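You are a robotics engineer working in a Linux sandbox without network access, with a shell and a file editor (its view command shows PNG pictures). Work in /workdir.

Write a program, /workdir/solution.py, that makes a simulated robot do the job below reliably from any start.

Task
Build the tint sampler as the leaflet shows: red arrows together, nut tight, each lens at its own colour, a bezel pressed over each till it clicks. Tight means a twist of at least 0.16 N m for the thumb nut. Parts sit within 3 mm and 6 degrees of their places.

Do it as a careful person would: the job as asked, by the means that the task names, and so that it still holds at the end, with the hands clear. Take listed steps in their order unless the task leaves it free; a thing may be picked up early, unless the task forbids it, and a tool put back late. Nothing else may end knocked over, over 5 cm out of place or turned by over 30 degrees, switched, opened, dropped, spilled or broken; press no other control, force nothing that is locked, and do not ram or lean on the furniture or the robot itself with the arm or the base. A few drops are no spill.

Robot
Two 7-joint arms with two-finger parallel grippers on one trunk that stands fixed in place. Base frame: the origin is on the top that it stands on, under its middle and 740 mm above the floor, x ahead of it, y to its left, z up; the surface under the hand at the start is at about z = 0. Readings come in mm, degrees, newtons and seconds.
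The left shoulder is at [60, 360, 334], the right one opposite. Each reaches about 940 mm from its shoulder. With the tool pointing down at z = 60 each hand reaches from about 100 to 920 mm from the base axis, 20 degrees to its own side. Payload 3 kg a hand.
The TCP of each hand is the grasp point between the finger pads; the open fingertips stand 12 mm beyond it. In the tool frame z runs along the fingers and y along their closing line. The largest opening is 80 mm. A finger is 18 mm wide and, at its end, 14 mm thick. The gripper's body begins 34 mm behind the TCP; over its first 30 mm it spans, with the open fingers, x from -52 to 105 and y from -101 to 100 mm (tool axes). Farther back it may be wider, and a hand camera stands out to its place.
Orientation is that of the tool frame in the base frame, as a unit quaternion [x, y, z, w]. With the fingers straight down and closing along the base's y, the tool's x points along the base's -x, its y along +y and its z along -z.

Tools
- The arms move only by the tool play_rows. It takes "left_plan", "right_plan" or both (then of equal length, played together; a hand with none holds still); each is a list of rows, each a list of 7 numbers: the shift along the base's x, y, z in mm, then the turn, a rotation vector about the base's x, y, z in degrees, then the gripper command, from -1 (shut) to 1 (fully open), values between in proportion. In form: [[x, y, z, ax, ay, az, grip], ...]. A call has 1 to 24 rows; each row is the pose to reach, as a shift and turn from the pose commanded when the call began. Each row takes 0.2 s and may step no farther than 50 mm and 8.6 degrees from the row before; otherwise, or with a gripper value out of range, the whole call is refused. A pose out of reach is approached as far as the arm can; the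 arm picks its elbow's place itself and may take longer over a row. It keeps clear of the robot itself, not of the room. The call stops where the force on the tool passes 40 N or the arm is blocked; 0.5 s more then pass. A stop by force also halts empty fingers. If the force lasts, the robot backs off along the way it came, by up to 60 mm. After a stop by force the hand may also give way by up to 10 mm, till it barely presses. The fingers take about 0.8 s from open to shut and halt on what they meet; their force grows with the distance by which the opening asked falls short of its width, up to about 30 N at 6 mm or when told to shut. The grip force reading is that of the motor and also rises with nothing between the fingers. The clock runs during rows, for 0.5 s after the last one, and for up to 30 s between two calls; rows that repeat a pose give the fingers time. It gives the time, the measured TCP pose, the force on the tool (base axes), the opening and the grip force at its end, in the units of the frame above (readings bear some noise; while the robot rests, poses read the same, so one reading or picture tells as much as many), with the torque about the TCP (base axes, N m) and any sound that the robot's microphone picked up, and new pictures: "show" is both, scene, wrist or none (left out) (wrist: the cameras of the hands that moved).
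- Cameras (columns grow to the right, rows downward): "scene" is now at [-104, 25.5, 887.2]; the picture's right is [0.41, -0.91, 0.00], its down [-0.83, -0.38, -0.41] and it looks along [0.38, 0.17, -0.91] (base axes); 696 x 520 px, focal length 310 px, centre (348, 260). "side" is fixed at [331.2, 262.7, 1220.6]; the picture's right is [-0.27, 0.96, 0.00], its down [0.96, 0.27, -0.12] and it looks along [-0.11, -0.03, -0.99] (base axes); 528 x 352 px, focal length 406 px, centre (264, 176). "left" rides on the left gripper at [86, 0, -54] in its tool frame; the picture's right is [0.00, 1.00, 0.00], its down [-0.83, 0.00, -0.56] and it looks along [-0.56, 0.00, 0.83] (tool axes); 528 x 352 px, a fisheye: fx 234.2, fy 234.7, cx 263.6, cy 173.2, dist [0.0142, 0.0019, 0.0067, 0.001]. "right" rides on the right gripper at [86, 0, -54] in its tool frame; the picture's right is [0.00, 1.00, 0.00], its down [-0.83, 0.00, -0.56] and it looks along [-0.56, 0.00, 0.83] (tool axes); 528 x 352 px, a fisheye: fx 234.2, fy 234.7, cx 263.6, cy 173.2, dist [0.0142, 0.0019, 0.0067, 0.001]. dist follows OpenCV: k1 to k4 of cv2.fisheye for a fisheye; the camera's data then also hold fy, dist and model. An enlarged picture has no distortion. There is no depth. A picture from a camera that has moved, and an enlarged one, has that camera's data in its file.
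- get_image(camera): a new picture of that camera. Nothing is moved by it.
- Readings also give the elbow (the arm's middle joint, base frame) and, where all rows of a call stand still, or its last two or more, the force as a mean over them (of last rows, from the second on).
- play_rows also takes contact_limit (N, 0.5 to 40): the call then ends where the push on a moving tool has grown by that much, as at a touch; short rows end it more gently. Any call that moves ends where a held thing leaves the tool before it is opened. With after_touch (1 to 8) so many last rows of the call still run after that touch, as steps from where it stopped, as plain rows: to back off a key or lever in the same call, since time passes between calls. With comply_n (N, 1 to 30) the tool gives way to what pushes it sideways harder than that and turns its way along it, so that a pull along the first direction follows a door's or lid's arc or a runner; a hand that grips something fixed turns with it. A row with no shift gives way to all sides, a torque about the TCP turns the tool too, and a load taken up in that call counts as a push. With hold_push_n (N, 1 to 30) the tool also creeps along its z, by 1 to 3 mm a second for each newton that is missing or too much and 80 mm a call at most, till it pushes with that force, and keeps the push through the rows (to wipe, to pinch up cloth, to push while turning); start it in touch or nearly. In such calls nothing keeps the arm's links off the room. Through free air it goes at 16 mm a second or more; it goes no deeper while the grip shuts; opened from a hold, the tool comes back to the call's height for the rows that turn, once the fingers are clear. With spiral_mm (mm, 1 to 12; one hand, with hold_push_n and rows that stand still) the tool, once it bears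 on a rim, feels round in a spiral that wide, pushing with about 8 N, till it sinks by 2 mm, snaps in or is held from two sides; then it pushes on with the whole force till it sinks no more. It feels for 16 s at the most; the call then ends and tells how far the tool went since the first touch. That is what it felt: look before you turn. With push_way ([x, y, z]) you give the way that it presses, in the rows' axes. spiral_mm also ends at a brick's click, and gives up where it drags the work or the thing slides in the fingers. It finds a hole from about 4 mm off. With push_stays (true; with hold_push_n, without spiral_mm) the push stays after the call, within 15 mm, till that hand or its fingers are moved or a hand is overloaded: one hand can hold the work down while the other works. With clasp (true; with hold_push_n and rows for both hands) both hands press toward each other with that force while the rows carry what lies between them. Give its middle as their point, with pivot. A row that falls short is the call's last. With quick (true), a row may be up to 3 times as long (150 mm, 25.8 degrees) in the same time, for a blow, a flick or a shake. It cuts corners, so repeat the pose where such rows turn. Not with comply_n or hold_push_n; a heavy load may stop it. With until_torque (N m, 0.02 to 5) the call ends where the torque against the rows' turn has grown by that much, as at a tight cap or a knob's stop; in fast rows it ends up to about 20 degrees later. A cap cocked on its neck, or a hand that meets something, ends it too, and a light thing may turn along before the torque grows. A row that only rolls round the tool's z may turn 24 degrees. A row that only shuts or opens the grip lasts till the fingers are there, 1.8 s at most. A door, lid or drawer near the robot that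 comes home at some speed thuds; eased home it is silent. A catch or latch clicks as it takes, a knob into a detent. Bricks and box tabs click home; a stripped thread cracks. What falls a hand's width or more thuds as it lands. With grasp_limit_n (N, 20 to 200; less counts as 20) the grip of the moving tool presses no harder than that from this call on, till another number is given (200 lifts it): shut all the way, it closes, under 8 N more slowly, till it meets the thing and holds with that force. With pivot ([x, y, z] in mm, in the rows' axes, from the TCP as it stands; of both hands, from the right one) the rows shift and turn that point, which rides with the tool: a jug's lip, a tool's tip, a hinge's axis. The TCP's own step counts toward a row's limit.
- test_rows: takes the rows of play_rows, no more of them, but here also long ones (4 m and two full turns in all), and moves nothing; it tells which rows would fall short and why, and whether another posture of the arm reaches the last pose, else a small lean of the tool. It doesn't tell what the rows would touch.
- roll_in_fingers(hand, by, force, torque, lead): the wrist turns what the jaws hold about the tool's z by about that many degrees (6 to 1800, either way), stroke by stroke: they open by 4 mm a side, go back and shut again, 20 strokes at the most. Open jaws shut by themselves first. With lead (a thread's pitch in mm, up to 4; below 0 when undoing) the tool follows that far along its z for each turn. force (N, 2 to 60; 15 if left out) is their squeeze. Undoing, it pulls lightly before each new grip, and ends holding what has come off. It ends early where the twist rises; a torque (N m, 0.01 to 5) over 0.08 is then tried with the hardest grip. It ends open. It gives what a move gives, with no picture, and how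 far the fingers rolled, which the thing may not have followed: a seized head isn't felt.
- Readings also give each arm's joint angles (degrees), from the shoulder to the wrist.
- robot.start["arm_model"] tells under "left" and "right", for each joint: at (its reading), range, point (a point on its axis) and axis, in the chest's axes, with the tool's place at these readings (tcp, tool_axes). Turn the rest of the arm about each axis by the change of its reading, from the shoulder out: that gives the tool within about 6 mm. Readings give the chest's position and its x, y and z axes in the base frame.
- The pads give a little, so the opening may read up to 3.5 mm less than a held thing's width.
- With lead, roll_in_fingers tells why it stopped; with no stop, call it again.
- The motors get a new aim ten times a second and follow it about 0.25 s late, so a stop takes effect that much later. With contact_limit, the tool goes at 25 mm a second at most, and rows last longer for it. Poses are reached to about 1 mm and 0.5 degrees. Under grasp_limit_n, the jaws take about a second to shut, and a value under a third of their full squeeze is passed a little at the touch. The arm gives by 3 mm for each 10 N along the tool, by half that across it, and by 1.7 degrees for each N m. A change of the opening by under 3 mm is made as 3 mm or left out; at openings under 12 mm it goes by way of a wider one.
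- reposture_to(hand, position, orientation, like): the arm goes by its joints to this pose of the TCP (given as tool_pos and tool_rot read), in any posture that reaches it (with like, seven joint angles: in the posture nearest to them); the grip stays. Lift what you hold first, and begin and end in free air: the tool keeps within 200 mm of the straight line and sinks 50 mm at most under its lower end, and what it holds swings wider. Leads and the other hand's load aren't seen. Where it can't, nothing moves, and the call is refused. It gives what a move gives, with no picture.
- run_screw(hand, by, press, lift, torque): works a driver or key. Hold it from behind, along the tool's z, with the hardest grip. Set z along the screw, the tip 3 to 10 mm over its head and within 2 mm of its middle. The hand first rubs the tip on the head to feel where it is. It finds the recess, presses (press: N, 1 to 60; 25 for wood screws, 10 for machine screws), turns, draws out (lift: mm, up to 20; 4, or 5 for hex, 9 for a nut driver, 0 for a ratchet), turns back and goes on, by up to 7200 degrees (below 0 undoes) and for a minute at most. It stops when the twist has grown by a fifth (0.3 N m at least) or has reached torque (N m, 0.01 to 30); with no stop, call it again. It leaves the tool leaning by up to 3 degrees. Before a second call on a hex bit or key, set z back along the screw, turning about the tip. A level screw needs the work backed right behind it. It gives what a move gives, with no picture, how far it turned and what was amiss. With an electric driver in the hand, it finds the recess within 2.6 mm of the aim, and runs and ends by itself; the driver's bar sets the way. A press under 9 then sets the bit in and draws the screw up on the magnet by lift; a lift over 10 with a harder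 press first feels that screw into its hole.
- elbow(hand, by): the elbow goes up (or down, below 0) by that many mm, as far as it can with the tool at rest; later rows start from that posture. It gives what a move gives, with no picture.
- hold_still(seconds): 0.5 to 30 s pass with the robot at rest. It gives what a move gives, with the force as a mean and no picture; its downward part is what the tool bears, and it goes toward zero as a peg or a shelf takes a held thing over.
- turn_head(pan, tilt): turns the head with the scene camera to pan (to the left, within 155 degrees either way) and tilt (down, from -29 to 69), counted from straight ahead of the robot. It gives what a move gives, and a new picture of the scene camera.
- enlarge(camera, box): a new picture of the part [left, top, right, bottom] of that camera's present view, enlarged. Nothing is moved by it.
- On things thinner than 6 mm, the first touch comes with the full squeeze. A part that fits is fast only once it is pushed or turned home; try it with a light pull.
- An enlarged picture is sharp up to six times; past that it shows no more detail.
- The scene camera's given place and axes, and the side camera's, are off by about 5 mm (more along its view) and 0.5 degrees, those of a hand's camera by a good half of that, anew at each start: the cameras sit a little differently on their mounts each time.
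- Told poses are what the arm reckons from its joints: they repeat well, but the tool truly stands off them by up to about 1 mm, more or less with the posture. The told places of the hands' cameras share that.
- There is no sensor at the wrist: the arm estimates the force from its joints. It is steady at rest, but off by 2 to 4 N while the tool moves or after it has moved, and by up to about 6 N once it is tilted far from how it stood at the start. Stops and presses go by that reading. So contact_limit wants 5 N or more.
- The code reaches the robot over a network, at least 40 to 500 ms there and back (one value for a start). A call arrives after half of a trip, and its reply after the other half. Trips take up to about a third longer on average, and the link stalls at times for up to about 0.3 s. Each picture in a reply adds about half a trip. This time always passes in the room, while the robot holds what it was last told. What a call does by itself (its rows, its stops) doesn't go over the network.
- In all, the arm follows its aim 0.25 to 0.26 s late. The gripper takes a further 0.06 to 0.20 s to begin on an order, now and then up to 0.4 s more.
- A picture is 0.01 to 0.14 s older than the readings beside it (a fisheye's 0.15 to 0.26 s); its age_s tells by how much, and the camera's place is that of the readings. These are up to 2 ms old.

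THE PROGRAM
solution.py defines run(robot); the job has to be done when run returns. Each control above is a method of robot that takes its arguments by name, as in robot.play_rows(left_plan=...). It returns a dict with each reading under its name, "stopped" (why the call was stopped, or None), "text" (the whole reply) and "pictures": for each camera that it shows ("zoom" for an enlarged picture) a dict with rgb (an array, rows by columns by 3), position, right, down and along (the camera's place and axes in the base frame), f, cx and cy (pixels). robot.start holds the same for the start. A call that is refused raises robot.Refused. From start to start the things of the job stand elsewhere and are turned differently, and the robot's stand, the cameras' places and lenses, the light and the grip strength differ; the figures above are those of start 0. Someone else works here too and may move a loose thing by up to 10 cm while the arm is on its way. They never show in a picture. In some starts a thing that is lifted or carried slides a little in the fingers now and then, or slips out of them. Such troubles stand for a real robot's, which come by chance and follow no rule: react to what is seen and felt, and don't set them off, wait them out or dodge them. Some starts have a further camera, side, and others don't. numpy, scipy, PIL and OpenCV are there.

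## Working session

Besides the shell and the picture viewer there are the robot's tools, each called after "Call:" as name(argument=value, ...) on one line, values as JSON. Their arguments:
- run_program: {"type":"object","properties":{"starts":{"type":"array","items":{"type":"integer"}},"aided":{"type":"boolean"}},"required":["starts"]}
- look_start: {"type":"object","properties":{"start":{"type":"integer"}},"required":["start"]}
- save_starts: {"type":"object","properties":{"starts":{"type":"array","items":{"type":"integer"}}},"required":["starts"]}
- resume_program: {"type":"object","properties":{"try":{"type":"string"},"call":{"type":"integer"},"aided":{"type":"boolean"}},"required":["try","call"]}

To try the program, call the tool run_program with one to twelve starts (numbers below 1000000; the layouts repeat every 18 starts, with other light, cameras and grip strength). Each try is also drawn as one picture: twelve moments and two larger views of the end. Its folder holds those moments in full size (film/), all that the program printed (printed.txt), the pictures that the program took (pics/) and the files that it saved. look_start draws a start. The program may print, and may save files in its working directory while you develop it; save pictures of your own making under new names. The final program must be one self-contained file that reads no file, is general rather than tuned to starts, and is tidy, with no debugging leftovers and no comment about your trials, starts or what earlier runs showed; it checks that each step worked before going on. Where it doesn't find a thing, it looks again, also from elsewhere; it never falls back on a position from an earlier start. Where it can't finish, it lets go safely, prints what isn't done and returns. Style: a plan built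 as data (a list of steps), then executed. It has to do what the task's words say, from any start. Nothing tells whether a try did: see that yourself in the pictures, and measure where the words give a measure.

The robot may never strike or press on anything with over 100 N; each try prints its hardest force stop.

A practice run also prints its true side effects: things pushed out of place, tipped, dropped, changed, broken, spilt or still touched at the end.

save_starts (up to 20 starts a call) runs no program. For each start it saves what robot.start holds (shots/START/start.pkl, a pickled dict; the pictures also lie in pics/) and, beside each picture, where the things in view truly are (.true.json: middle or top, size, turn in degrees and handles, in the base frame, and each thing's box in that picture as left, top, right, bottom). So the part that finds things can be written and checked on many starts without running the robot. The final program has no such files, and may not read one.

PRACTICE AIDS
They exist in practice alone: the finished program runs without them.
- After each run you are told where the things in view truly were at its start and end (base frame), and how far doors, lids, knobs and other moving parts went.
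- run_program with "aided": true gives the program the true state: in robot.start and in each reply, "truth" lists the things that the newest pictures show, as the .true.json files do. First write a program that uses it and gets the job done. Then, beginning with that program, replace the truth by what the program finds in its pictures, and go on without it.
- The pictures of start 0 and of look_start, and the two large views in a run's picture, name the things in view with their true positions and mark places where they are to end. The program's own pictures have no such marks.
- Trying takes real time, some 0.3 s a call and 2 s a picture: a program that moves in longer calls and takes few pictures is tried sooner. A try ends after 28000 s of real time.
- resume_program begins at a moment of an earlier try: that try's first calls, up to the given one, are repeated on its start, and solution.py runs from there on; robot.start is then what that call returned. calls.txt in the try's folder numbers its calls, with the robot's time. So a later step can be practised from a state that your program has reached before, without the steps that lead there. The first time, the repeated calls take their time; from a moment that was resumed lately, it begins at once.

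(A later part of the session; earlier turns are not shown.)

```bash
cd /workdir; cat src/h_stock.py src/i_handle.py
```

```text
# ---------------------------------------------------------------- taking stock

TILES, TILE_REACH = grid([100, 500], [-600, -200, 200, 600], [0]), 200.0
# Places and yaws from which the left hand looks round when the head's camera isn't enough; the right one mirrors them.
LOOKOUTS = [([430, 640, 400], -150), ([420, 130, 400], 180), ([150, 760, 400], -120)]
OVERLOOK = 300.0  # from this height a hand's camera sees all of the sampler
SURE, REMEMBERED = 0.64, 0.56  # merits: of a sighting that ends the search, and of the place where a thing last was
AT_SEAT = 7.0  # a part that lies nearer than this to its seat is worked into it where it lies


class Stock:
    """Knows where the parts are, and looks for them when that is in doubt."""

    def __init__(self, link, room):
        self.link, self.room = link, room
        self.foot, self.wheel, self.nut = Thing("foot"), Thing("wheel"), Thing("nut")
        self.lenses = {colour: Thing("lens", colour) for colour in TINTS}
        self.bezels = [Thing("bezel") for _ in POCKETS]
        self.parts = [self.foot, self.wheel, self.nut, *self.bezels, *self.lenses.values()]
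        room.things += self.parts
        self.in_doubt = True
        self.drift = np.zeros(3)  # by how much the head's camera misplaces things
        self.decoys = []  # the kinds and places at which a close look found nothing
        self.overview = self.bare = None

    def loose(self, kind):
        return [thing for thing in self.parts if thing.kind == kind and (thing.seat is None or kind == "foot")]

    def floor(self, place):
        """The height of the surface that a small part would lie on at a place."""
        on_wheel = self.wheel.seat is not None and apart(place, self.wheel.pose.p) < WHEEL_RADIUS
        return (FOOT_TOP + PLATE) * on_wheel

    def may_lie(self, view, thing, pose):
        """Whether a small part can be at a pose in a view: it rests on something, and has its own colour there."""
        if thing.kind not in SMALL:
            return True
        shape, fitted = SHAPES[thing.kind], [part for part in self.parts if part.seat]
        place = middle(shape, pose)
        under = [post[3] for part in fitted for post in part.posts if apart(place, post) < post[2] + shape.radius]
        taken = any(part.kind == thing.kind and apart(place, part.pose.p) < AT_SEAT for part in fitted)
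        if taken or not self.floor(place) - 4.5 < underside(shape, pose) < max([PEG_TOP, *under]) + 4.5:
            return False
        if thing.kind == "lens" and self.floor(place):
            if apart(place, self.wheel.pose.p) < HUB_RADIUS or tint_misfits(view, pose)[thing.colour] > 0.08:
                return False
        return credible(view, thing.kind, pose)

    def views(self, whole, enlarge):
        """Enlarged views, with their centres, of the tiles and the large parts that a camera sees."""
        border = leaflet_border(10)
        leaflet = self.room.leaflet(np.vstack([border, border * [1, 1, 0]]))
        whole.hide(leaflet)
        large = [found.pose.p for kind in ("foot", "wheel") if self.loose(kind)
                 for found in matches(whole, SHAPES[kind], FROM_AFAR[kind][0], [300, 0], 750)[:1]]
        for centre, reach in [(centre, 30.0) for centre in large] + [(tile, TILE_REACH) for tile in TILES]:
            pixels = whole.project(centre + grid(*[np.linspace(-reach, reach, 5)] * 2, [0]))
            if whole.shows(pixels).mean() > 0.4 and (whole.fisheye is None or whole.scale(centre) > 0.3):
                margin = reach + (35 if reach == TILE_REACH else FOOT_RADIUS)
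                view = enlarge(centre + grid([-margin, margin], [-margin, margin], [0]))
                view.hide(leaflet)
                yield view, centre, reach

    def head_views(self):
        for hand in self.room.hands:
            self.room.park(hand)
        for pan, tilt in ((0, 62), (15, 55), (-15, 55)):
            picture = self.link("turn_head", pan=pan, tilt=tilt)["pictures"]["scene"]
            whole = View(picture, told_camera(picture).shifted(self.drift))
            leaflet = find_leaflet(whole)
            if leaflet.support > 0.4:
                self.room.leaflet, self.overview = leaflet.pose, whole
                return self.views(whole, lambda points: self.link.enlarged("scene", whole, whole.project(points)))
        raise Setback("the leaflet is nowhere to be seen")

    def rounds(self):
        """The views of a search, one standpoint after another; first those on the leaflet's side of the bench."""
        yield self.head_views(), True
        for place, yaw in LOOKOUTS:
            for hand in sorted(self.room.hands, key=lambda hand: -hand.outward * self.room.leaflet.p[1]):
                with suppress(Setback):
                    posture = hand.chain.solve(np.multiply(place, [1, hand.outward, 1]), yaw * hand.outward)[0]
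                    self.room.travel(Stance(1, posture, hand)).grip(FULL_OPENING)
                    yield self.views(hand.look(), hand.look), False

    def inspect_sampler(self):
        """Sightings, from straight above, of the mounted sampler and of loose parts that lie on it or beside it."""
        hand = self.room.travel(self.room.stance(self.room.hands, self.foot.pose(OVERLOOK * UP), FULL_OPENING))
        hand.grip(FULL_OPENING)
        view = hand.look(envelope(self.foot.pose, FOOT_RADIUS + 60, FOOT_TOP))
        foot = pinpoint(view, self.foot, 45, self.may_lie)
        if foot is None:
            return []
        self.move_sampler(foot.shifted(FOOT_TOP * UP))
        self.refit_sampler(view, (-3, 0, 3))
        white = ring_colour(view, foot, [117, 120, 123], FOOT_TOP).min()
        vacant = [pocket for pocket in self.wheel.pose(POCKETS)
                  if ring_colour(view, Pose(pocket), [4, 8], 0).min() > 0.8 * white]
        strays = [found for kind in SMALL if self.loose(kind) for height in (0, FOOT_TOP + RIM_TOP)
                  for found in sightings(view, kind, foot(height * UP), FOOT_RADIUS + 40)
                  if (apart(found.pose.p, foot.p) < FOOT_RADIUS) == (height > 0)
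                  and any(self.may_lie(view, thing, found.pose) for thing in self.loose(kind))
                  and not (kind == "lens" and any(apart(found.pose.p, pocket) < AT_SEAT for pocket in vacant))]
        return [Sighting("foot", self.foot.pose, 2.0), *strays]

    def merit(self, thing, found):
        """How well a sighting suits a thing, by its support, its colour and what is known of its place."""
        stayed = bool(thing.pose and apart(thing.pose.p, found.pose.p) < 25)
        misled = sum(kind == thing.kind and apart(place, found.pose.p) < 20 for kind, place in self.decoys)
        return found.support + 0.05 * stayed - 0.15 * misled - min(3 * found.misfits.get(thing.colour, 0), 0.3)

    def likeliest(self, sighted):
        """Shares the sightings out among the loose things; where a thing last was counts as a weak sighting."""
        remembered = [Sighting(kind, thing.pose, REMEMBERED, thing.rough, {other: other != thing.colour for other in TINTS})
                      for kind in FROM_AFAR for thing in self.loose(kind) if thing.pose]
        distinct, shares = [], {}
        for found in sorted(sighted, key=lambda found: (list(FROM_AFAR).index(found.kind), -found.support)) + remembered:
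            if not any(explained_by(found, other) for other in distinct):
                distinct.append(found)
        for kind in FROM_AFAR:
            things, options = self.loose(kind), [found for found in distinct if found.kind == kind]
            merits = np.reshape([self.merit(thing, found) for thing in things for found in options], (len(things), len(options)))
            shares.update({things[row]: options[column] for row, column in zip(*linear_sum_assignment(merits, True))})
        return shares

    def survey(self):
        """Looks for the loose parts from one standpoint after another, till all are clearly seen."""
        wanted = [thing for kind in FROM_AFAR for thing in self.loose(kind)]
        sighted = self.inspect_sampler() if self.wheel.seat else []
        for views, rough in self.rounds():
            sighted += [found for view, centre, reach in views for kind in FROM_AFAR if self.loose(kind)
                        for found in sightings(view, kind, centre, reach, rough, fallen=self.bare is not None)]
            shares = self.likeliest(sighted)
            if all(thing in shares and self.merit(thing, shares[thing]) > SURE for thing in wanted):
                break
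        missing = [thing.name for thing in wanted if not thing.pose and thing not in shares]
        if missing:
            raise Setback("not found: " + ", ".join(missing))
        for thing, found in shares.items():
            if not thing.seat:
                thing.pose, thing.rough = found.pose, found.rough
            elif apart(thing.pose.p, found.pose.p) > 6 or abs(wrap(thing.pose.yaw - found.pose.yaw)) > 5:
                self.move_sampler(found.pose.shifted(FOOT_TOP * UP))
        if self.bare is None:
            self.note_fixtures()
        self.in_doubt = False

    def note_fixtures(self):
        """Notes the pegs that the lenses lie on, and the bare places on the mat."""
        for lens in self.lenses.values():
            self.room.things.append(Thing("peg", pose=level(lens.pose.p * [1, 1, 0])))
            self.room.things[-1].rough = lens.rough
        mat = np.nanmedian([ring_colour(self.overview, bezel.pose, [36, 40], 0) for bezel in self.bezels], 0)
        self.bare = bare_places(self.overview, mat)

    def correct(self, thing, pose):
        """Takes a close sighting over. What the head's camera saw along with the thing is off by as much."""
        if thing.rough and abs(pose.p[2] - thing.pose.p[2]) < 5:
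            error = (pose.p - thing.pose.p) * [1, 1, 0]
            self.drift += error
            self.room.leaflet = self.room.leaflet.shifted(error)
            for other in self.room.things:
                other.pose = other.pose.shifted(error * other.rough)
        thing.pose, thing.rough = pose, False

    def check_tint(self, lens, view):
        """If a lens proves to have the colour of another loose one, the two were mixed up."""
        misfits = tint_misfits(view, lens.pose)
        other = min(self.loose("lens"), key=lambda other: misfits[other.colour] - 0.01 * (other is lens))
        if other is not lens:
            lens.pose, lens.rough, other.pose, other.rough = other.pose, other.rough, lens.pose, lens.rough
            raise Setback(f"this is the {other.name}")

    def miss(self, thing):
        self.in_doubt = True
        self.decoys.append((thing.kind, thing.pose.p))
        raise Setback(f"the {thing.name} is not where it was")

    def fit(self, thing, seat):
        thing.seat, thing.pose, thing.rough = seat, self.wheel.pose @ seat, False

    def move_sampler(self, wheel):
        for thing in self.parts:
            thing.pose = wheel @ thing.seat if thing.seat else thing.pose

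    def refit_sampler(self, view, turns=(0,)):
        """Finds the mounted wheel anew in a close view; it may have turned by about one of these angles."""
        covered = [apart(POCKETS, bezel.seat.p).argmin() for bezel in self.bezels if bezel.seat]
        shape, spread = wheel_shape(covered, bool(self.nut.seat)), np.array([3, 3, 0.8, 0.1, 0.1, 1.5])
        guesses = [level([*self.wheel.pose.p[:2], FOOT_TOP], self.wheel.pose.yaw + by) for by in turns]
        fit = max((view.locate(shape, guess, spread) for guess in guesses), key=lambda fit: fit.support)
        if fit.support < 0.42:
            self.miss(self.wheel)
        self.move_sampler(level(fit.pose.p, fit.pose.yaw))


# ---------------------------------------------------------------- handling parts

# How each kind is held: the opening on the way down, the reading with it in the fingers, and the height of the
# grasp point over its underside.
Grip = namedtuple("Grip", "wide width height")
GRIPS = {"wheel": Grip(50.0, 33.0, 20.0), "nut": Grip(44.0, 28.8, 16.0),
         "lens": Grip(52.0, 37.9, 12.3), "bezel": Grip(65.0, 50.9, 14.3)}
ASKEW = 4.0  # a part that leans more than this in the fingers is laid down and taken again
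TUMBLED = 50.0  # a part that leans more than this has to be turned over
TIPS_BACK = 74.0  # let go with less lean than this, a part tips onto its underside
# For each lean with which a part may be let go, how low the grasp point can get over the table.
LOWEST = {0: TIP + 0.5, 15: TIP + 2.8, 20: TIP + 3.5, -30: TIP + 4.5, -60: 25.0, -90: 57.0}
SPARE = 3.5  # a part that has fallen on the sampler is still gripped from this much higher up
SEARCH = 35.0  # how far from its expected place a close look seeks a thing


def grips(hand, kind):
    return abs(hand.width - GRIPS[kind].width) < 3.0


def lies_at(thing, seat):
    return apart(thing.pose.p, seat.p) < AT_SEAT and thing.pose.tilt < 25


def grasp_point(kind, pose):
    """Where the grasp point goes for a part that lies so; the fingers reach lower on one that leans."""
    shape = SHAPES[kind]
    return middle(shape, pose) + (GRIPS[kind].height - shape.height / 2 - np.interp(slant(pose), [10, 35], [0, 5])) * UP


def grasp_yaws(pose, step=15.0):
    """A part that leans is taken at the ends of its level diameter."""
    if slant(pose) < 8:
        return np.arange(0.0, 360.0, step)
    return bearing(pose.R[:, 2]) + grid([0, 180], [-8, 0, 8]).sum(1)


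def release(hold, lean):
    """The lean with which to let go of a part, so that it lies or tips right side up, and whether it will."""
    tilts = {option: (Pose([0, 0, 0], tool_axes(0.0, option)) @ hold).tilt for option in (lean, *LOWEST)}
    best = min(tilts, key=lambda option: np.clip(tilts[option], 35, TIPS_BACK))
    return best, tilts[best] < TIPS_BACK


class Handler:
    """Picks parts up, carries them and lets them go."""

    def __init__(self, room, stock):
        self.room, self.stock, self.hands = room, stock, room.hands

    def look_at(self, hand, thing):
        shape = SHAPES[thing.kind]
        return hand.look(None if shape.radius > 100 else envelope(level(thing.pose.p), shape.radius + SEARCH, shape.height))

    def sight(self, hand, thing):
        """Finds exactly how a thing under the hand lies, and returns the view."""
        view = self.look_at(hand, thing)
        pose = pinpoint(view, thing, SEARCH, self.stock.may_lie)
        if pose is None:
            self.stock.miss(thing)
        self.stock.correct(thing, pose)
        if thing.kind == "lens" and not self.on_sampler(thing):
            self.stock.check_tint(thing, view)
        return view

    def visit(self, thing, yaws=ALL_YAWS):
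        """Brings an open hand over a thing, and returns the hand."""
        hand = self.room.travel(self.room.stance(self.hands, [*thing.pose.p[:2], HOVER], FULL_OPENING, yaws))
        hand.grip(FULL_OPENING)
        return hand

    def on_sampler(self, thing):
        return apart(thing.pose.p, self.stock.foot.pose.p) < FOOT_RADIUS and thing is not self.stock.foot

    def reaches(self, kind, seat):
        """How well the better hand gets a part to a seat, at either of two yaws that lie next to each other."""
        place, opening = grasp_point(kind, seat), GRIPS[kind].wide
        merits = [[stance.merit for stance in self.room.stances(hand, place, opening)] for hand in self.hands]
        return np.reshape(merits, (2, -1, 2)).max(1).min(1).max()

    def takes(self, thing, hand, yaws, lean=0.0):
        """The stances from which a hand takes a thing at these yaws."""
        place = grasp_point(thing.kind, thing.pose) + SPARE * self.on_sampler(thing) * UP
        return self.room.stances(hand, place, GRIPS[thing.kind].wide, yaws, lean)

    def shifting(self, thing, pose):
        """The best stance for taking a thing that lies so, only to lay it down again right side up."""
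        options = []
        for lean in (0, *LEANS) if thing.kind in SMALL else (0,):
            yaws = grasp_yaws(pose, 5.0 if lean else 15.0)
            rights = [release(Pose([0, 0, 0], axes).inverse() @ pose, lean)[1] for axes in tool_axes(yaws, lean)]
            weights = np.where(rights, 1.0, 0.03) * (0.3 if lean else 1.0)
            options += [(weight * take.merit, take) for hand in self.hands
                        for weight, take in zip(weights, self.takes(thing, hand, yaws, lean))]
        return best_of(options)[1]

    def choose(self, things, seat):
        """The thing, and the stance over it, from which a hand best brings it to a seat; also whether it can."""
        kind, room = things[0].kind, self.room
        goal, opening = grasp_point(kind, seat), GRIPS[kind].wide
        puts = {hand: room.stances(hand, goal, opening) for hand in self.hands}
        options = []
        for thing in things:
            easiest, yaws = 0.0, grasp_yaws(thing.pose)
            for hand in self.hands if thing.pose.tilt < TUMBLED else ():
                takes = self.takes(thing, hand, yaws)
                ends = [best_of(puts[hand])] * len(takes)
                if kind == "wheel":
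                    ends = room.stances(hand, goal, opening, yaws + seat.yaw - thing.pose.yaw)
                for take, put in zip(takes, ends):
                    if take.merit > 0 and put.merit > 0:
                        both = min(take.merit, put.merit) + 0.1 * (take.merit + put.merit)
                        options.append((both * (1 if hand.parked else 1.6), thing, take, True))
                        easiest = max(easiest, take.merit)
            if easiest < 5:
                take = self.shifting(thing, thing.pose)
                options.append((0.15 * take.merit, thing, take, False))
        return best_of(options)[1:]

    def reach_down(self, hand, thing):
        """Lowers the open fingers round a thing. On the sampler they feel their way as far down as they get."""
        x, y, z = grasp_point(thing.kind, thing.pose) - 0.12 * hand.lean * heading(hand.yaw)
        z, spare = max(z, LOWEST[hand.lean]), SPARE * (self.on_sampler(thing) and thing.kind in SMALL)
        if not hand.lower(hand.at([x, y, z - spare])) and hand.pose.p[2] > z + spare + 0.5:
            for side in (-1, 1):
                x, y, z = hand.pose([0, side * (hand.width / 2 + 7), TIP])
                self.room.snags = self.room.snags[-3:] + [(x, y, 3.0, z + 2)]
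            raise Setback(f"the fingers met something beside the {thing.name}")

    def pick(self, thing, stance, seat=None):
        """Takes a thing that lies under the stance and lifts it, unless it is at its seat already."""
        hand, tilt = self.room.travel(stance), thing.pose.tilt
        hand.grip(GRIPS[thing.kind].wide)
        view = self.sight(hand, thing)
        if seat and lies_at(thing, seat):
            raise Setback(f"the {thing.name} lies at its seat")
        if abs(thing.pose.tilt - tilt) > TUMBLED or np.abs(wrap(grasp_yaws(thing.pose) - hand.yaw)).min() > 8:
            raise Setback(f"the {thing.name} has to be taken another way")
        self.reach_down(hand, thing)
        hand.grip(SHUT)
        if not grips(hand, thing.kind):
            self.stock.miss(thing)
        pose = thing.pose if thing.kind == "wheel" else thing.pose @ level([0, 0, 0], hand.yaw - thing.pose.yaw)
        hand.hold = hand.pose.inverse() @ pose
        if self.on_sampler(thing):
            hand.move(hand.aim.shifted(10 * UP), contact_limit=9)
        hand.load = thing
        hand.rise()
        self.check_load(hand)
        return view

    def note_loss(self, hand):
        """If the load has left the fingers, it has to be looked for."""
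        if hand.load and not grips(hand, hand.load.kind):
            hand.load.pose = level([*hand.pose.p[:2], self.stock.floor(hand.pose.p)], hand.load.pose.yaw)
            hand.load, self.stock.in_doubt = None, True

    def check_load(self, hand):
        name = hand.load.name
        self.note_loss(hand)
        if not hand.load:
            raise Setback(f"the {name} slipped out of the fingers")

    def fetch(self, things, seat):
        """Gets one of the things into a hand that can bring it to the seat, by way of the mat if need be."""
        for _ in range(5):
            thing, stance, direct = self.choose(things, seat)
            view = self.pick(thing, stance, seat)
            if direct and thing.pose.tilt < ASKEW:
                return stance.hand, view
            self.lay_down(stance.hand)
            things = [thing]
        raise Setback(f"no hand can bring the {thing.name} to its place")

    def over(self, hand, seat, yaws=ALL_YAWS):
        """The best stance from which a hand sets its load on a seat."""
        return self.room.stance([hand], grasp_point(hand.load.kind, seat), GRIPS[hand.load.kind].wide, yaws)

    def carry(self, stance):
        self.check_load(self.room.travel(stance))

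    def refit_hold(self, hand, view):
        """Finds how the load sits in the fingers, and masks it in the view."""
        shape = SHAPES[hand.load.kind]
        spread = [2, 2, 1, 1, 1, 2] if hand.load.kind == "wheel" else [1.8, 0.8, 1, 1, 2.5, 0.1]
        fit = view.locate(shape, hand.pose @ hand.hold, np.array(spread))
        if fit.support > 0.5:
            hand.hold = hand.pose.inverse() @ fit.pose
        if fit.support < 0.5 or fit.pose.tilt > ASKEW:
            raise Setback(f"the {hand.load.name} has shifted in the fingers")
        view.hide(envelope(fit.pose, shape.radius + 2, shape.height + 1))

    def goal(self, hand, seat):
        """The tool's pose with the load at its seat; a round part keeps its yaw."""
        yaw = seat.yaw if hand.load.kind == "wheel" else (hand.pose @ hand.hold).yaw
        return level(seat.p, yaw) @ hand.hold.inverse()

    def line_up(self, stance, seat, height):
        """Holds the load this high over a seat on the wheel, looks at both, and returns the tool's goal."""
        hand, wheel, shape = stance.hand, self.stock.wheel, SHAPES[stance.hand.load.kind]
        self.carry(stance)
        hand.move(self.goal(hand, wheel.pose @ seat).shifted(height * UP))
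        view = hand.look(np.vstack([envelope(hand.pose @ hand.hold, shape.radius + 5, shape.height), envelope(wheel.pose @ seat, 50, 0)]))
        self.check_load(hand)
        self.refit_hold(hand, view)
        self.stock.refit_sampler(view)
        return self.goal(hand, wheel.pose @ seat)

    def let_go(self, hand):
        """Opens the fingers and takes the hand up."""
        if hand.load:
            hand.load.pose, hand.load = hand.pose @ hand.hold, None
        if hand.opening == SHUT:
            hand.grip(round(hand.width + 10))
        hand.rise()

    def lay_down(self, hand):
        """Lays the load on a bare place of the mat, where both hands reach it if there is such a place.

        The hand leans back as far as it takes for a tumbled load to tip onto its underside.
        """
        thing, (places, bare), posts = hand.load, self.stock.bare, self.room.posts()[1:]
        shape, grip, (lean, _) = SHAPES[thing.kind], GRIPS[thing.kind], release(hand.hold, hand.lean)
        height = max(0.5 - underside(shape, Pose([0, 0, 0], tool_axes(0.0, lean)) @ hand.hold), LOWEST[lean])
        room = np.minimum(bare, (apart(places[:, None], posts) - posts[:, 2]).min(1))
        room[(places[:, :2] % 40).any(1)] = 0
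        places = [*places[room > max(shape.radius + 35, min(130, 0.75 * room.max()) * (lean < 0))]]
        places += [thing.pose.p * [1, 1, 0]] * int(thing.pose.p[2] < 3 and lean >= 0)
        options = []
        for place in sorted(places, key=lambda place: apart(place, hand.pose.p)):
            own = self.room.stance([hand], place + height * UP, grip.wide, lean=lean)
            other = self.room.stance([self.room.other(hand)], place + grip.height * UP, grip.wide)
            options.append((min(own.merit, 18) * np.clip(other.merit / 18, 0.1, 1), own))
            if options[-1][0] == 18:
                break
        if not options:
            raise Setback(f"there is no room to lay the {thing.name} down")
        self.carry(best_of(options)[1])
        hand.lower(Pose([*hand.aim.p[:2], height], hand.aim.R))
        self.let_go(hand)
        thing.pose = level(middle(shape, thing.pose) * [1, 1, 0], thing.pose.yaw)

    def free_hands(self):
        """Leaves both hands empty and at least at their hovering height."""
        for hand in self.hands:
            self.note_loss(hand)
            if hand.load:
                hand.rise()
                self.lay_down(hand)
            self.let_go(hand)
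```

```bash
cd /workdir; cat src/j_job.py src/z_debug.py
```

```text
# ---------------------------------------------------------------- the job

NUT_START = 8.5  # how far the nut rides above the hub when it meets the thread
TIGHT = 0.3  # N m; well over what is asked, since the twist reading is coarse
TRIES = 20


class Job:
    """The steps of the leaflet. Each may be begun again after a setback."""

    def __init__(self, robot):
        self.link = Link(robot)
        self.hands = [Hand(self.link, side) for side in ("left", "right")]
        self.room = Room(self.hands)
        self.stock = Stock(self.link, self.room)
        self.handler = Handler(self.room, self.stock)
        self.pockets = None  # for each colour, the seat of its lens and bezel in the wheel's frame
        self.home, self.lifted = None, False  # the sampler's first yaw, and whether it has been lifted to turn it
        self.snaps_before = {}  # for each colour, the snaps heard before its bezel's turn came

    def get_ready(self):
        for hand in self.hands:
            hand.rise(hand.berth[2])
            reach = (hand.pose.p - hand.chain.shoulder) * [1, 1, 0]
            hand.move(hand.pose.shifted(unit(reach) * min(440 - apart(reach), 0)))
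        for hand in self.hands:
            self.room.park(hand)
        for hand in self.hands:
            hand.grip(FULL_OPENING)
            hand.calibrate()

    def mount_wheel(self):
        stock, handler, wheel = self.stock, self.handler, self.stock.wheel
        hand = handler.visit(stock.foot, stock.foot.pose.yaw + grid([-70, 70], range(-45, 46, 15)).sum(1))
        handler.sight(hand, stock.foot)
        seat = level([*stock.foot.pose.p[:2], stock.foot.pose.p[2] + FOOT_TOP], stock.foot.pose.yaw)
        if apart(wheel.pose.p, seat.p) > AT_SEAT:
            hand, view = handler.fetch([wheel], seat)
            dots = read_dots(view, wheel.pose)
            if dots is None:
                raise Setback("the wheel's dots can't be read")
            self.pockets = {colour: Pose(POCKETS[pocket]) for colour, pocket in dots.items()}
            handler.carry(handler.over(hand, seat, [seat.yaw + hand.yaw - (hand.pose @ hand.hold).yaw]))
            handler.refit_hold(hand, hand.look(envelope(hand.pose @ hand.hold, 80, 0)))
            goal = handler.goal(hand, seat)
            hand.move(goal.shifted((HOVER - goal.p[2]) * UP))
            if not hand.lower(goal.shifted(27 * UP)) or hand.rock_down(goal, 27, -0.5) > 2.5:
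                raise Setback("the wheel did not go onto the post")
            handler.let_go(hand)
        handler.sight(hand, wheel)
        if np.linalg.norm(wheel.pose.p - seat.p) > 3 or abs(wrap(wheel.pose.yaw - seat.yaw)) > 5:
            raise Setback("the wheel does not sit right")
        stock.fit(wheel, Pose([0, 0, 0]))
        stock.fit(stock.foot, Pose(-FOOT_TOP * UP))
        self.home = seat.yaw

    def start_nut(self):
        """Sets the nut on the stud and turns it into the thread."""
        handler, seat = self.handler, Pose((HUB_TOP + NUT_START) * UP)
        hand, _ = handler.fetch([self.stock.nut], self.stock.wheel.pose @ seat)
        stance, span = self.room.swivel(hand, grasp_point("nut", self.stock.wheel.pose @ seat), GRIPS["nut"].wide)
        goal = handler.line_up(stance, seat, 14)
        if not hand.lower(goal.shifted(6 * UP)) or hand.rock_down(goal, 6, -1.5) > 2.2:
            raise Setback("the nut did not go onto the stud")
        hand.load = None
        self.stock.fit(self.stock.nut, seat)
        hand.screw(span)
        handler.let_go(hand)

    def twist(self, hand, count):
        """Turns on in small steps; yields the twist reading after each."""
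        for _ in range(count):
            hand.screw(5.0)
            yield hand.reading("wrist_torque")[2]

    def proves_tight(self, hand):
        """Takes the nut and turns it on slowly, till the twist is surely enough."""
        idle = np.mean(list(self.twist(hand, 4)))
        self.take_nut(hand)
        twists = []
        for reading in self.twist(hand, 14):
            twists.append(reading - idle)
            if len(twists) > 4 and np.mean(twists[-4:]) > TIGHT:
                return True
        return False

    def over_nut(self):
        """The best stance for turning the nut, and the angle that it allows."""
        swivels = [self.room.swivel(hand, grasp_point("nut", self.stock.nut.pose), GRIPS["nut"].wide) for hand in self.hands]
        return max(swivels, key=lambda swivel: swivel[0].merit * (1 if swivel[0].hand.parked else 1.3))

    def straddle_nut(self, hand):
        if not hand.lower(hand.at(grasp_point("nut", self.stock.nut.pose))):
            raise Setback("the fingers met something beside the nut")

    def take_nut(self, hand):
        hand.grip(SHUT)
        if not grips(hand, "nut"):
            raise Setback("the fingers did not get the nut")

    def fasten_nut(self):
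        stock, handler, nut = self.stock, self.handler, self.stock.nut
        if not lies_at(nut, stock.wheel.pose):
            self.start_nut()
        stance, span = self.over_nut()
        snug = tight = False
        for _ in range(int(3600 / max(span, 60)) + 4):
            hand = self.room.travel(stance)
            hand.grip(GRIPS["nut"].wide)
            nut.seat = None
            stock.refit_sampler(handler.sight(hand, nut))
            place = stock.wheel.pose.inverse()(nut.pose.p)
            if not lies_at(nut, stock.wheel.pose):
                raise Setback("the nut has come off the stud")
            nut.seat = Pose(place * UP)
            if tight and place[2] > HUB_TOP + 2.5:
                raise Setback("the nut is stuck above the hub")
            if tight:
                return
            self.straddle_nut(hand)
            if snug:
                snug = tight = self.proves_tight(hand)
            else:
                self.take_nut(hand)
                snug = bool(hand.screw(span, until_torque=0.25)["stopped"])
            handler.let_go(hand)
        raise Setback("the nut does not get tight")

    def turn_sampler(self, yaw):
        """Lifts the sampler a little by its nut, and sets it down again at this yaw."""
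        stock, handler = self.stock, self.handler
        for _ in range(4):
            if abs(wrap(stock.wheel.pose.yaw - yaw)) < 10:
                return
            stance, span = self.over_nut()
            hand = self.room.travel(stance)
            hand.grip(GRIPS["nut"].wide)
            stock.refit_sampler(handler.look_at(hand, stock.nut))
            self.straddle_nut(hand)
            self.take_nut(hand)
            low, before, self.lifted = hand.aim, hand.yaw, True
            if not hand.play(hand.way(low.shifted(10 * UP), 2.0))["stopped"]:
                hand.screw(min((stock.wheel.pose.yaw - yaw) % 360, span, 180), pitch=0.0, step=ROW_TURN)
            stock.move_sampler(stock.wheel.pose.turned((hand.yaw - before) * UP))
            hand.play(hand.way(Pose(low.p, hand.aim.R), 1.5))
            handler.let_go(hand)
            view = handler.look_at(hand, stock.wheel)
            stock.refit_sampler(view, range(-20, 21, 4))
            stock.move_sampler(facing_arrow(view, "wheel", stock.wheel.pose) or stock.wheel.pose)
        raise Setback("the sampler does not turn")

    def bring_within_reach(self, kind, seat):
        """Turns the sampler if a pocket lies where no hand can work."""
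        stock, options = self.stock, []
        wheel = stock.wheel.pose
        for yaw in (wheel.yaw, *(self.home + np.array([0, 180, 90, 270]))):
            stock.move_sampler(level(wheel.p, yaw))
            options.append((min(self.handler.reaches(kind, stock.wheel.pose @ seat), 10), yaw))
            if options[-1][0] == 10:
                break
        stock.move_sampler(wheel)
        self.turn_sampler(best_of(options)[1])

    def clear_sampler(self, seat):
        """Lays what has fallen on the sampler back on the mat, but for a part that lies at this seat."""
        stock, handler = self.stock, self.handler
        for thing in [thing for kind in SMALL for thing in stock.loose(kind) if handler.on_sampler(thing)]:
            if not lies_at(thing, stock.wheel.pose @ seat):
                stance = handler.shifting(thing, thing.pose)
                if stance.merit <= 0:
                    stock.in_doubt = True
                    self.turn_sampler(stock.wheel.pose.yaw - 90)
                    raise Setback(f"the {thing.name} lay out of reach on the sampler")
                handler.pick(thing, stance, stock.wheel.pose @ seat)
                handler.lay_down(stance.hand)

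    def turn_sampler_back(self):
        if self.lifted:
            self.turn_sampler(self.home)
            self.fasten_nut()

    def offset(self, thing, seat):
        """Where a part lies as seen from its seat."""
        return (self.stock.wheel.pose @ seat).inverse()(thing.pose.p)

    def seat_lens(self, colour):
        stock, handler, lens, seat = self.stock, self.handler, self.stock.lenses[colour], self.pockets[colour]
        self.clear_sampler(seat)
        if not lies_at(lens, stock.wheel.pose @ seat):
            self.bring_within_reach("lens", seat)
            hand, _ = handler.fetch([lens], stock.wheel.pose @ seat)
            goal = handler.line_up(handler.over(hand, stock.wheel.pose @ seat), seat, 30)
            if not hand.lower(goal.shifted(7 * UP)):
                raise Setback(f"the {lens.name} met something over its pocket")
            tips_on_rim = RIM_TOP - PLATE - (goal.p[2] - TIP - (stock.wheel.pose @ seat).p[2])
            height = hand.rock_down(goal, 7, max(tips_on_rim, 0) - 1.3)
            hand.play([goal.shifted(height * UP)])
            handler.let_go(hand)
        else:
            hand = handler.visit(lens)
        for _ in range(4):
            view = handler.look_at(hand, lens)
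            stock.refit_sampler(view)
            pose = lens_at_pocket(view, stock.wheel.pose @ seat)
            if pose and pose.tilt < 4:
                return stock.fit(lens, seat)
            if pose:
                lens.pose = pose
            else:
                handler.sight(hand, lens)
            if not lies_at(lens, stock.wheel.pose @ seat):
                break
            hand = self.centre_lens(lens, stock.wheel.pose @ seat)
        raise Setback(f"the {lens.name} is not in its pocket")

    def centre_lens(self, lens, pocket):
        """Closes the fingers round a lens that rests on its pocket's rim, so that it slides in."""
        yaws = bearing(lens.pose.p - pocket.p) + grid([-90, 90], [-15, 0, 15]).sum(1)
        place = pocket.p + (RIM_TOP - PLATE + TIP + 0.6) * UP
        hand = self.room.travel(self.room.stance(self.hands, place + 3 * UP, 58.0, yaws))
        hand.grip(58.0)
        hand.lower(hand.at(place))
        hand.grip(2 * LENS_RADIUS - 1)
        hand.grip(GRIPS["lens"].wide)
        hand.rise()
        return hand

    def press(self, hand, pose):
        """Presses down from a pose, harder and harder, till something snaps."""
        before = self.link.snaps
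        for depth in (3.5, 7.0, 10.0, 13.0):
            stopped = hand.play(hand.way(pose.shifted(-depth * UP), 1.5))["stopped"]
            if stopped or self.link.snaps > before or np.linalg.norm(hand.reading("wrist_force")) > 30:
                break
        hand.play([pose])

    def set_on_rim(self, hand, seat, snaps):
        """Gets the held bezel over a pocket's rim, and returns the tool's goal. It fits at one yaw in thirty degrees."""
        yaws = ALL_YAWS
        for twist in (15, 7, 15, 15, 0):
            goal = self.handler.line_up(self.handler.over(hand, self.stock.wheel.pose @ seat, yaws), seat, 32)
            if hand.lower(goal.shifted(7 * UP)) and hand.rock_down(goal, 7, -0.5) < 1.7 or self.link.snaps > snaps:
                return goal
            hand.rise()
            yaws = goal.yaw + twist + np.arange(0.0, 360.0, 30.0)
        raise Setback("the bezel does not go over the rim")

    def press_bezel(self, colour):
        stock, handler, seat = self.stock, self.handler, self.pockets[colour]
        before = self.snaps_before.setdefault(colour, self.link.snaps)
        self.clear_sampler(seat)
        bezel = min(stock.loose("bezel"), key=lambda bezel: apart(self.offset(bezel, seat)))
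        if not lies_at(bezel, stock.wheel.pose @ seat):
            self.bring_within_reach("bezel", seat)
            hand, _ = handler.fetch(stock.loose("bezel"), stock.wheel.pose @ seat)
            bezel, goal = hand.load, self.set_on_rim(hand, seat, before)
            bezel.pose, hand.load = stock.wheel.pose @ seat, None
            if self.link.snaps == before:
                self.press(hand, goal)
            handler.let_go(hand)
        else:
            hand = handler.visit(bezel)
        handler.sight(hand, bezel)
        if self.link.snaps == before and apart(self.offset(bezel, seat)) < 2.5:
            top = bezel.pose.p + (BEZEL_TOP + TIP) * UP
            hand.grip(2 * BEZEL_HOLE + 1)
            above = hand.at(top)
            hand.move(above.shifted(2 * UP))
            self.press(hand, above)
            hand.rise()
            handler.sight(hand, bezel)
        if self.link.snaps == before or np.linalg.norm(self.offset(bezel, seat)) > 3:
            handler.pick(bezel, handler.shifting(bezel, bezel.pose))
            raise Setback("the bezel did not click")
        stock.fit(bezel, seat)

    def stand_clear(self):
        for hand in self.hands:
            self.room.park(hand)

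    def give_up(self):
        """Sets down what a hand still holds, right where it is."""
        for hand in self.hands:
            with suppress(Setback):
                if hand.load:
                    hand.lower(hand.at([*hand.pose.p[:2], GRIPS[hand.load.kind].height]), feel=HOVER)
            with suppress(Setback):
                self.handler.let_go(hand)

    def attempt(self, step):
        """Does a step, and begins it again after a setback; returns the last setback if it can't be done."""
        for failures in range(TRIES):
            self.room.whim = min(0.1 * failures, 0.5)
            try:
                self.handler.free_hands()
                if step.needs_parts and (self.stock.in_doubt or failures % 4 == 3):
                    self.stock.survey()
                return step.action(self, *step.arguments)
            except Setback as setback:
                print(f"{step.title}: {setback}")
                reason = setback
        return reason


Step = namedtuple("Step", "title action arguments needs_parts", defaults=((), True))
PLAN = [
    Step("get the hands ready", Job.get_ready, needs_parts=False),
    Step("put the wheel on the foot, arrows together", Job.mount_wheel),
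    Step("screw the thumb nut tight", Job.fasten_nut),
    *(Step(f"seat the {colour} lens", Job.seat_lens, (colour,)) for colour in TINTS),
    *(Step(f"press a bezel over the {colour} lens", Job.press_bezel, (colour,)) for colour in TINTS),
    Step("leave the sampler facing as it did", Job.turn_sampler_back),
    Step("take the hands clear", Job.stand_clear, needs_parts=False),
]


def run(robot):
    job = Job(robot)
    for number, step in enumerate(PLAN):
        if job.attempt(step):
            job.give_up()
            for closing in PLAN[max(number + 1, len(PLAN) - 2):]:
                job.attempt(closing)
            print("Not done:", "; ".join(step.title for step in PLAN[number:-1] or [step]))
            return
    print("The tint sampler is built.")


# ---- development trace
import pickle as _pk, time as _tm
np.set_printoptions(precision=2, suppress=True, linewidth=200)
_T = open('trace.txt', 'w', buffering=1); _S = {'n': 0, 'link': None}
def _log(*a): print('%6.1f' % (_S['link'].readings['time_s'] if _S['link'] else 0), *a, file=_T)
def _p(P): return 'None' if P is None else '%s yaw %.1f tilt %.1f' % (P.p, P.yaw, P.tilt)
def _keep(view, tag):
    _S['n'] += 1; name = 'v%03d_%s' % (_S['n'], tag)
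    d = dict(view.__dict__); d['rgb'] = d['rgb'].astype(np.uint8); d['camera'] = (view.camera.p, view.camera.R)
    _pk.dump(d, open(name + '.pkl', 'wb')); return name
def _wrap(owner, name, after=None, before=None):
    f = owner[name] if isinstance(owner, dict) else getattr(owner, name)
    def g(*a, **k):
        if before: before(*a, **k)
        r = f(*a, **k)
        if after: after(r, *a, **k)
        return r
    owner.__setitem__(name, g) if isinstance(owner, dict) else setattr(owner, name, g)
def _call(r, link, control, **k):
    _S['link'] = link; _S['calls'] = _S.get('calls', 0) + 1
    if r.get('stopped') or r.get('heard'): _log('   ! call', _S['calls'], control, r.get('stopped'), r.get('heard'))
_wrap(Link, '__call__', _call)
_wrap(Job, 'attempt', before=lambda job, step: _log('== STEP', step.title, 'call', _S.get('calls', 0)))
def _dump(*a):
    job = _S.get('job')
    if job: _pk.dump(dict(things=[(t.kind, t.colour, t.pose and (t.pose.p, t.pose.R), t.seat and (t.seat.p, t.seat.R)) for t in job.room.things], leaflet=job.room.leaflet and (job.room.leaflet.p, job.room.leaflet.R), readings={k: v for k, v in job.link.readings.items() if k != 'pictures'}, bare=job.stock.bare, loads=[h.load and (job.room.things.index(h.load), h.hold.p, h.hold.R) for h in job.hands]), open('s%03d.pkl' % _S.get('calls', 0), 'wb'))
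_wrap(Job, 'attempt', before=lambda job, step: _S.update(job=job))
_wrap(Setback, '__init__', before=lambda s, *a: (_log('   REFUSED' if isinstance(s, Refusal) else '   SETBACK', *a, 'call', _S.get('calls', 0)), isinstance(s, Refusal) or _dump()))
_last = {}
_wrap(View, 'locate', lambda r, *a: _last.update(fit=r, all=_last.get('all', []) + [round(r.support, 2)]))
_wrap(globals(), 'pinpoint', lambda r, view, thing, *a: _log('  sight', thing.name, _p(r), 'was', thing.pose.p, _last['all'], _keep(view, thing.kind)), lambda *a: _last.update(all=[]))
_wrap(globals(), 'lens_at_pocket', lambda r, view, pocket: _log('  pocket', r and _p(pocket.inverse() @ r), _last['all'][0], max(_last['all'][1:]), _keep(view, 'pocket')), lambda *a: _last.update(all=[]))
_wrap(Stock, 'refit_sampler', lambda r, s, view, *a: _log('  wheel', _p(s.wheel.pose), 'sup %.2f' % max(_last['all'])), lambda s, view, *a: _last.update(all=[]))
_wrap(Handler, 'refit_hold', lambda r, s, h, view: _log('  hold', h.hold.p, 'tilt %.1f' % h.hold.tilt, 'sup %.2f' % _last['fit'].support, 'w', h.width), lambda s, h, view: _log('  look', _keep(view, 'hold')))
_wrap(Hand, 'rock_down', lambda r, h, goal, *a: _log('  rock', a, '%.2f' % r, 'xy', (h.pose.p - goal.p)[:2], 'F', h.reading('wrist_force'), 'w', h.width))
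_wrap(Hand, 'screw', lambda r, h, angle, *a, **k: _log('  screw', angle, 'z %.1f' % h.pose.p[2], 'Tz', h.reading('wrist_torque')[2], 'F', h.reading('wrist_force'), h.posture.round()))
_wrap(Hand, 'calibrate', lambda r, h: _log('  calibrate', r, h.mount.p))
_wrap(Room, 'travel', lambda r, room, st: _log('  travel', st.hand.side, 'merit %.1f' % st.merit, st.hand.pose.p.round(), 'yaw %.0f' % st.hand.yaw, st.hand.posture.round()))
_wrap(Stock, 'survey', lambda r, s: _log('  survey', [(t.name, *t.pose.p[:2].round().tolist()) for t in s.parts if t.seat is None]))
_wrap(Stock, 'likeliest', lambda r, s, x: _log('  round', len(r), 'weakest', sorted((round(float(s.merit(t, f)), 2), t.name, *f.pose.p.round().tolist()) for t, f in r.items())[:3]))
_wrap(Stock, 'inspect_sampler', lambda r, s: _log('  inspect', [(f.kind, round(f.support, 2), *f.pose.p.round().tolist()) for f in r]))
_wrap(globals(), 'tint_misfits', lambda r, view, lens: view.camera.p[2] < 200 and _log('  tint', sorted((round(float(v), 3), k) for k, v in r.items())[:2]))
_wrap(Job, 'press', lambda r, job, h, pose: _log('  pressed', '%.2f' % (h.pose.p[2] - pose.p[2]), 'w', h.width))
_wrap(Stock, 'fit', before=lambda s, thing, seat: _log('  FIT', thing.name, (s.wheel.pose @ seat).inverse()(thing.pose.p), 'tilt %.1f' % thing.pose.tilt))

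def _tp(h, q, *s, o=Hand.take_posture):
    a = h.posture
    try: o(h, q, *s)
    except Setback as e:
        _log('   LEG', h.side, a.round().tolist(), q.round().tolist(), h.load and h.load.name); raise
Hand.take_posture = _tp
```

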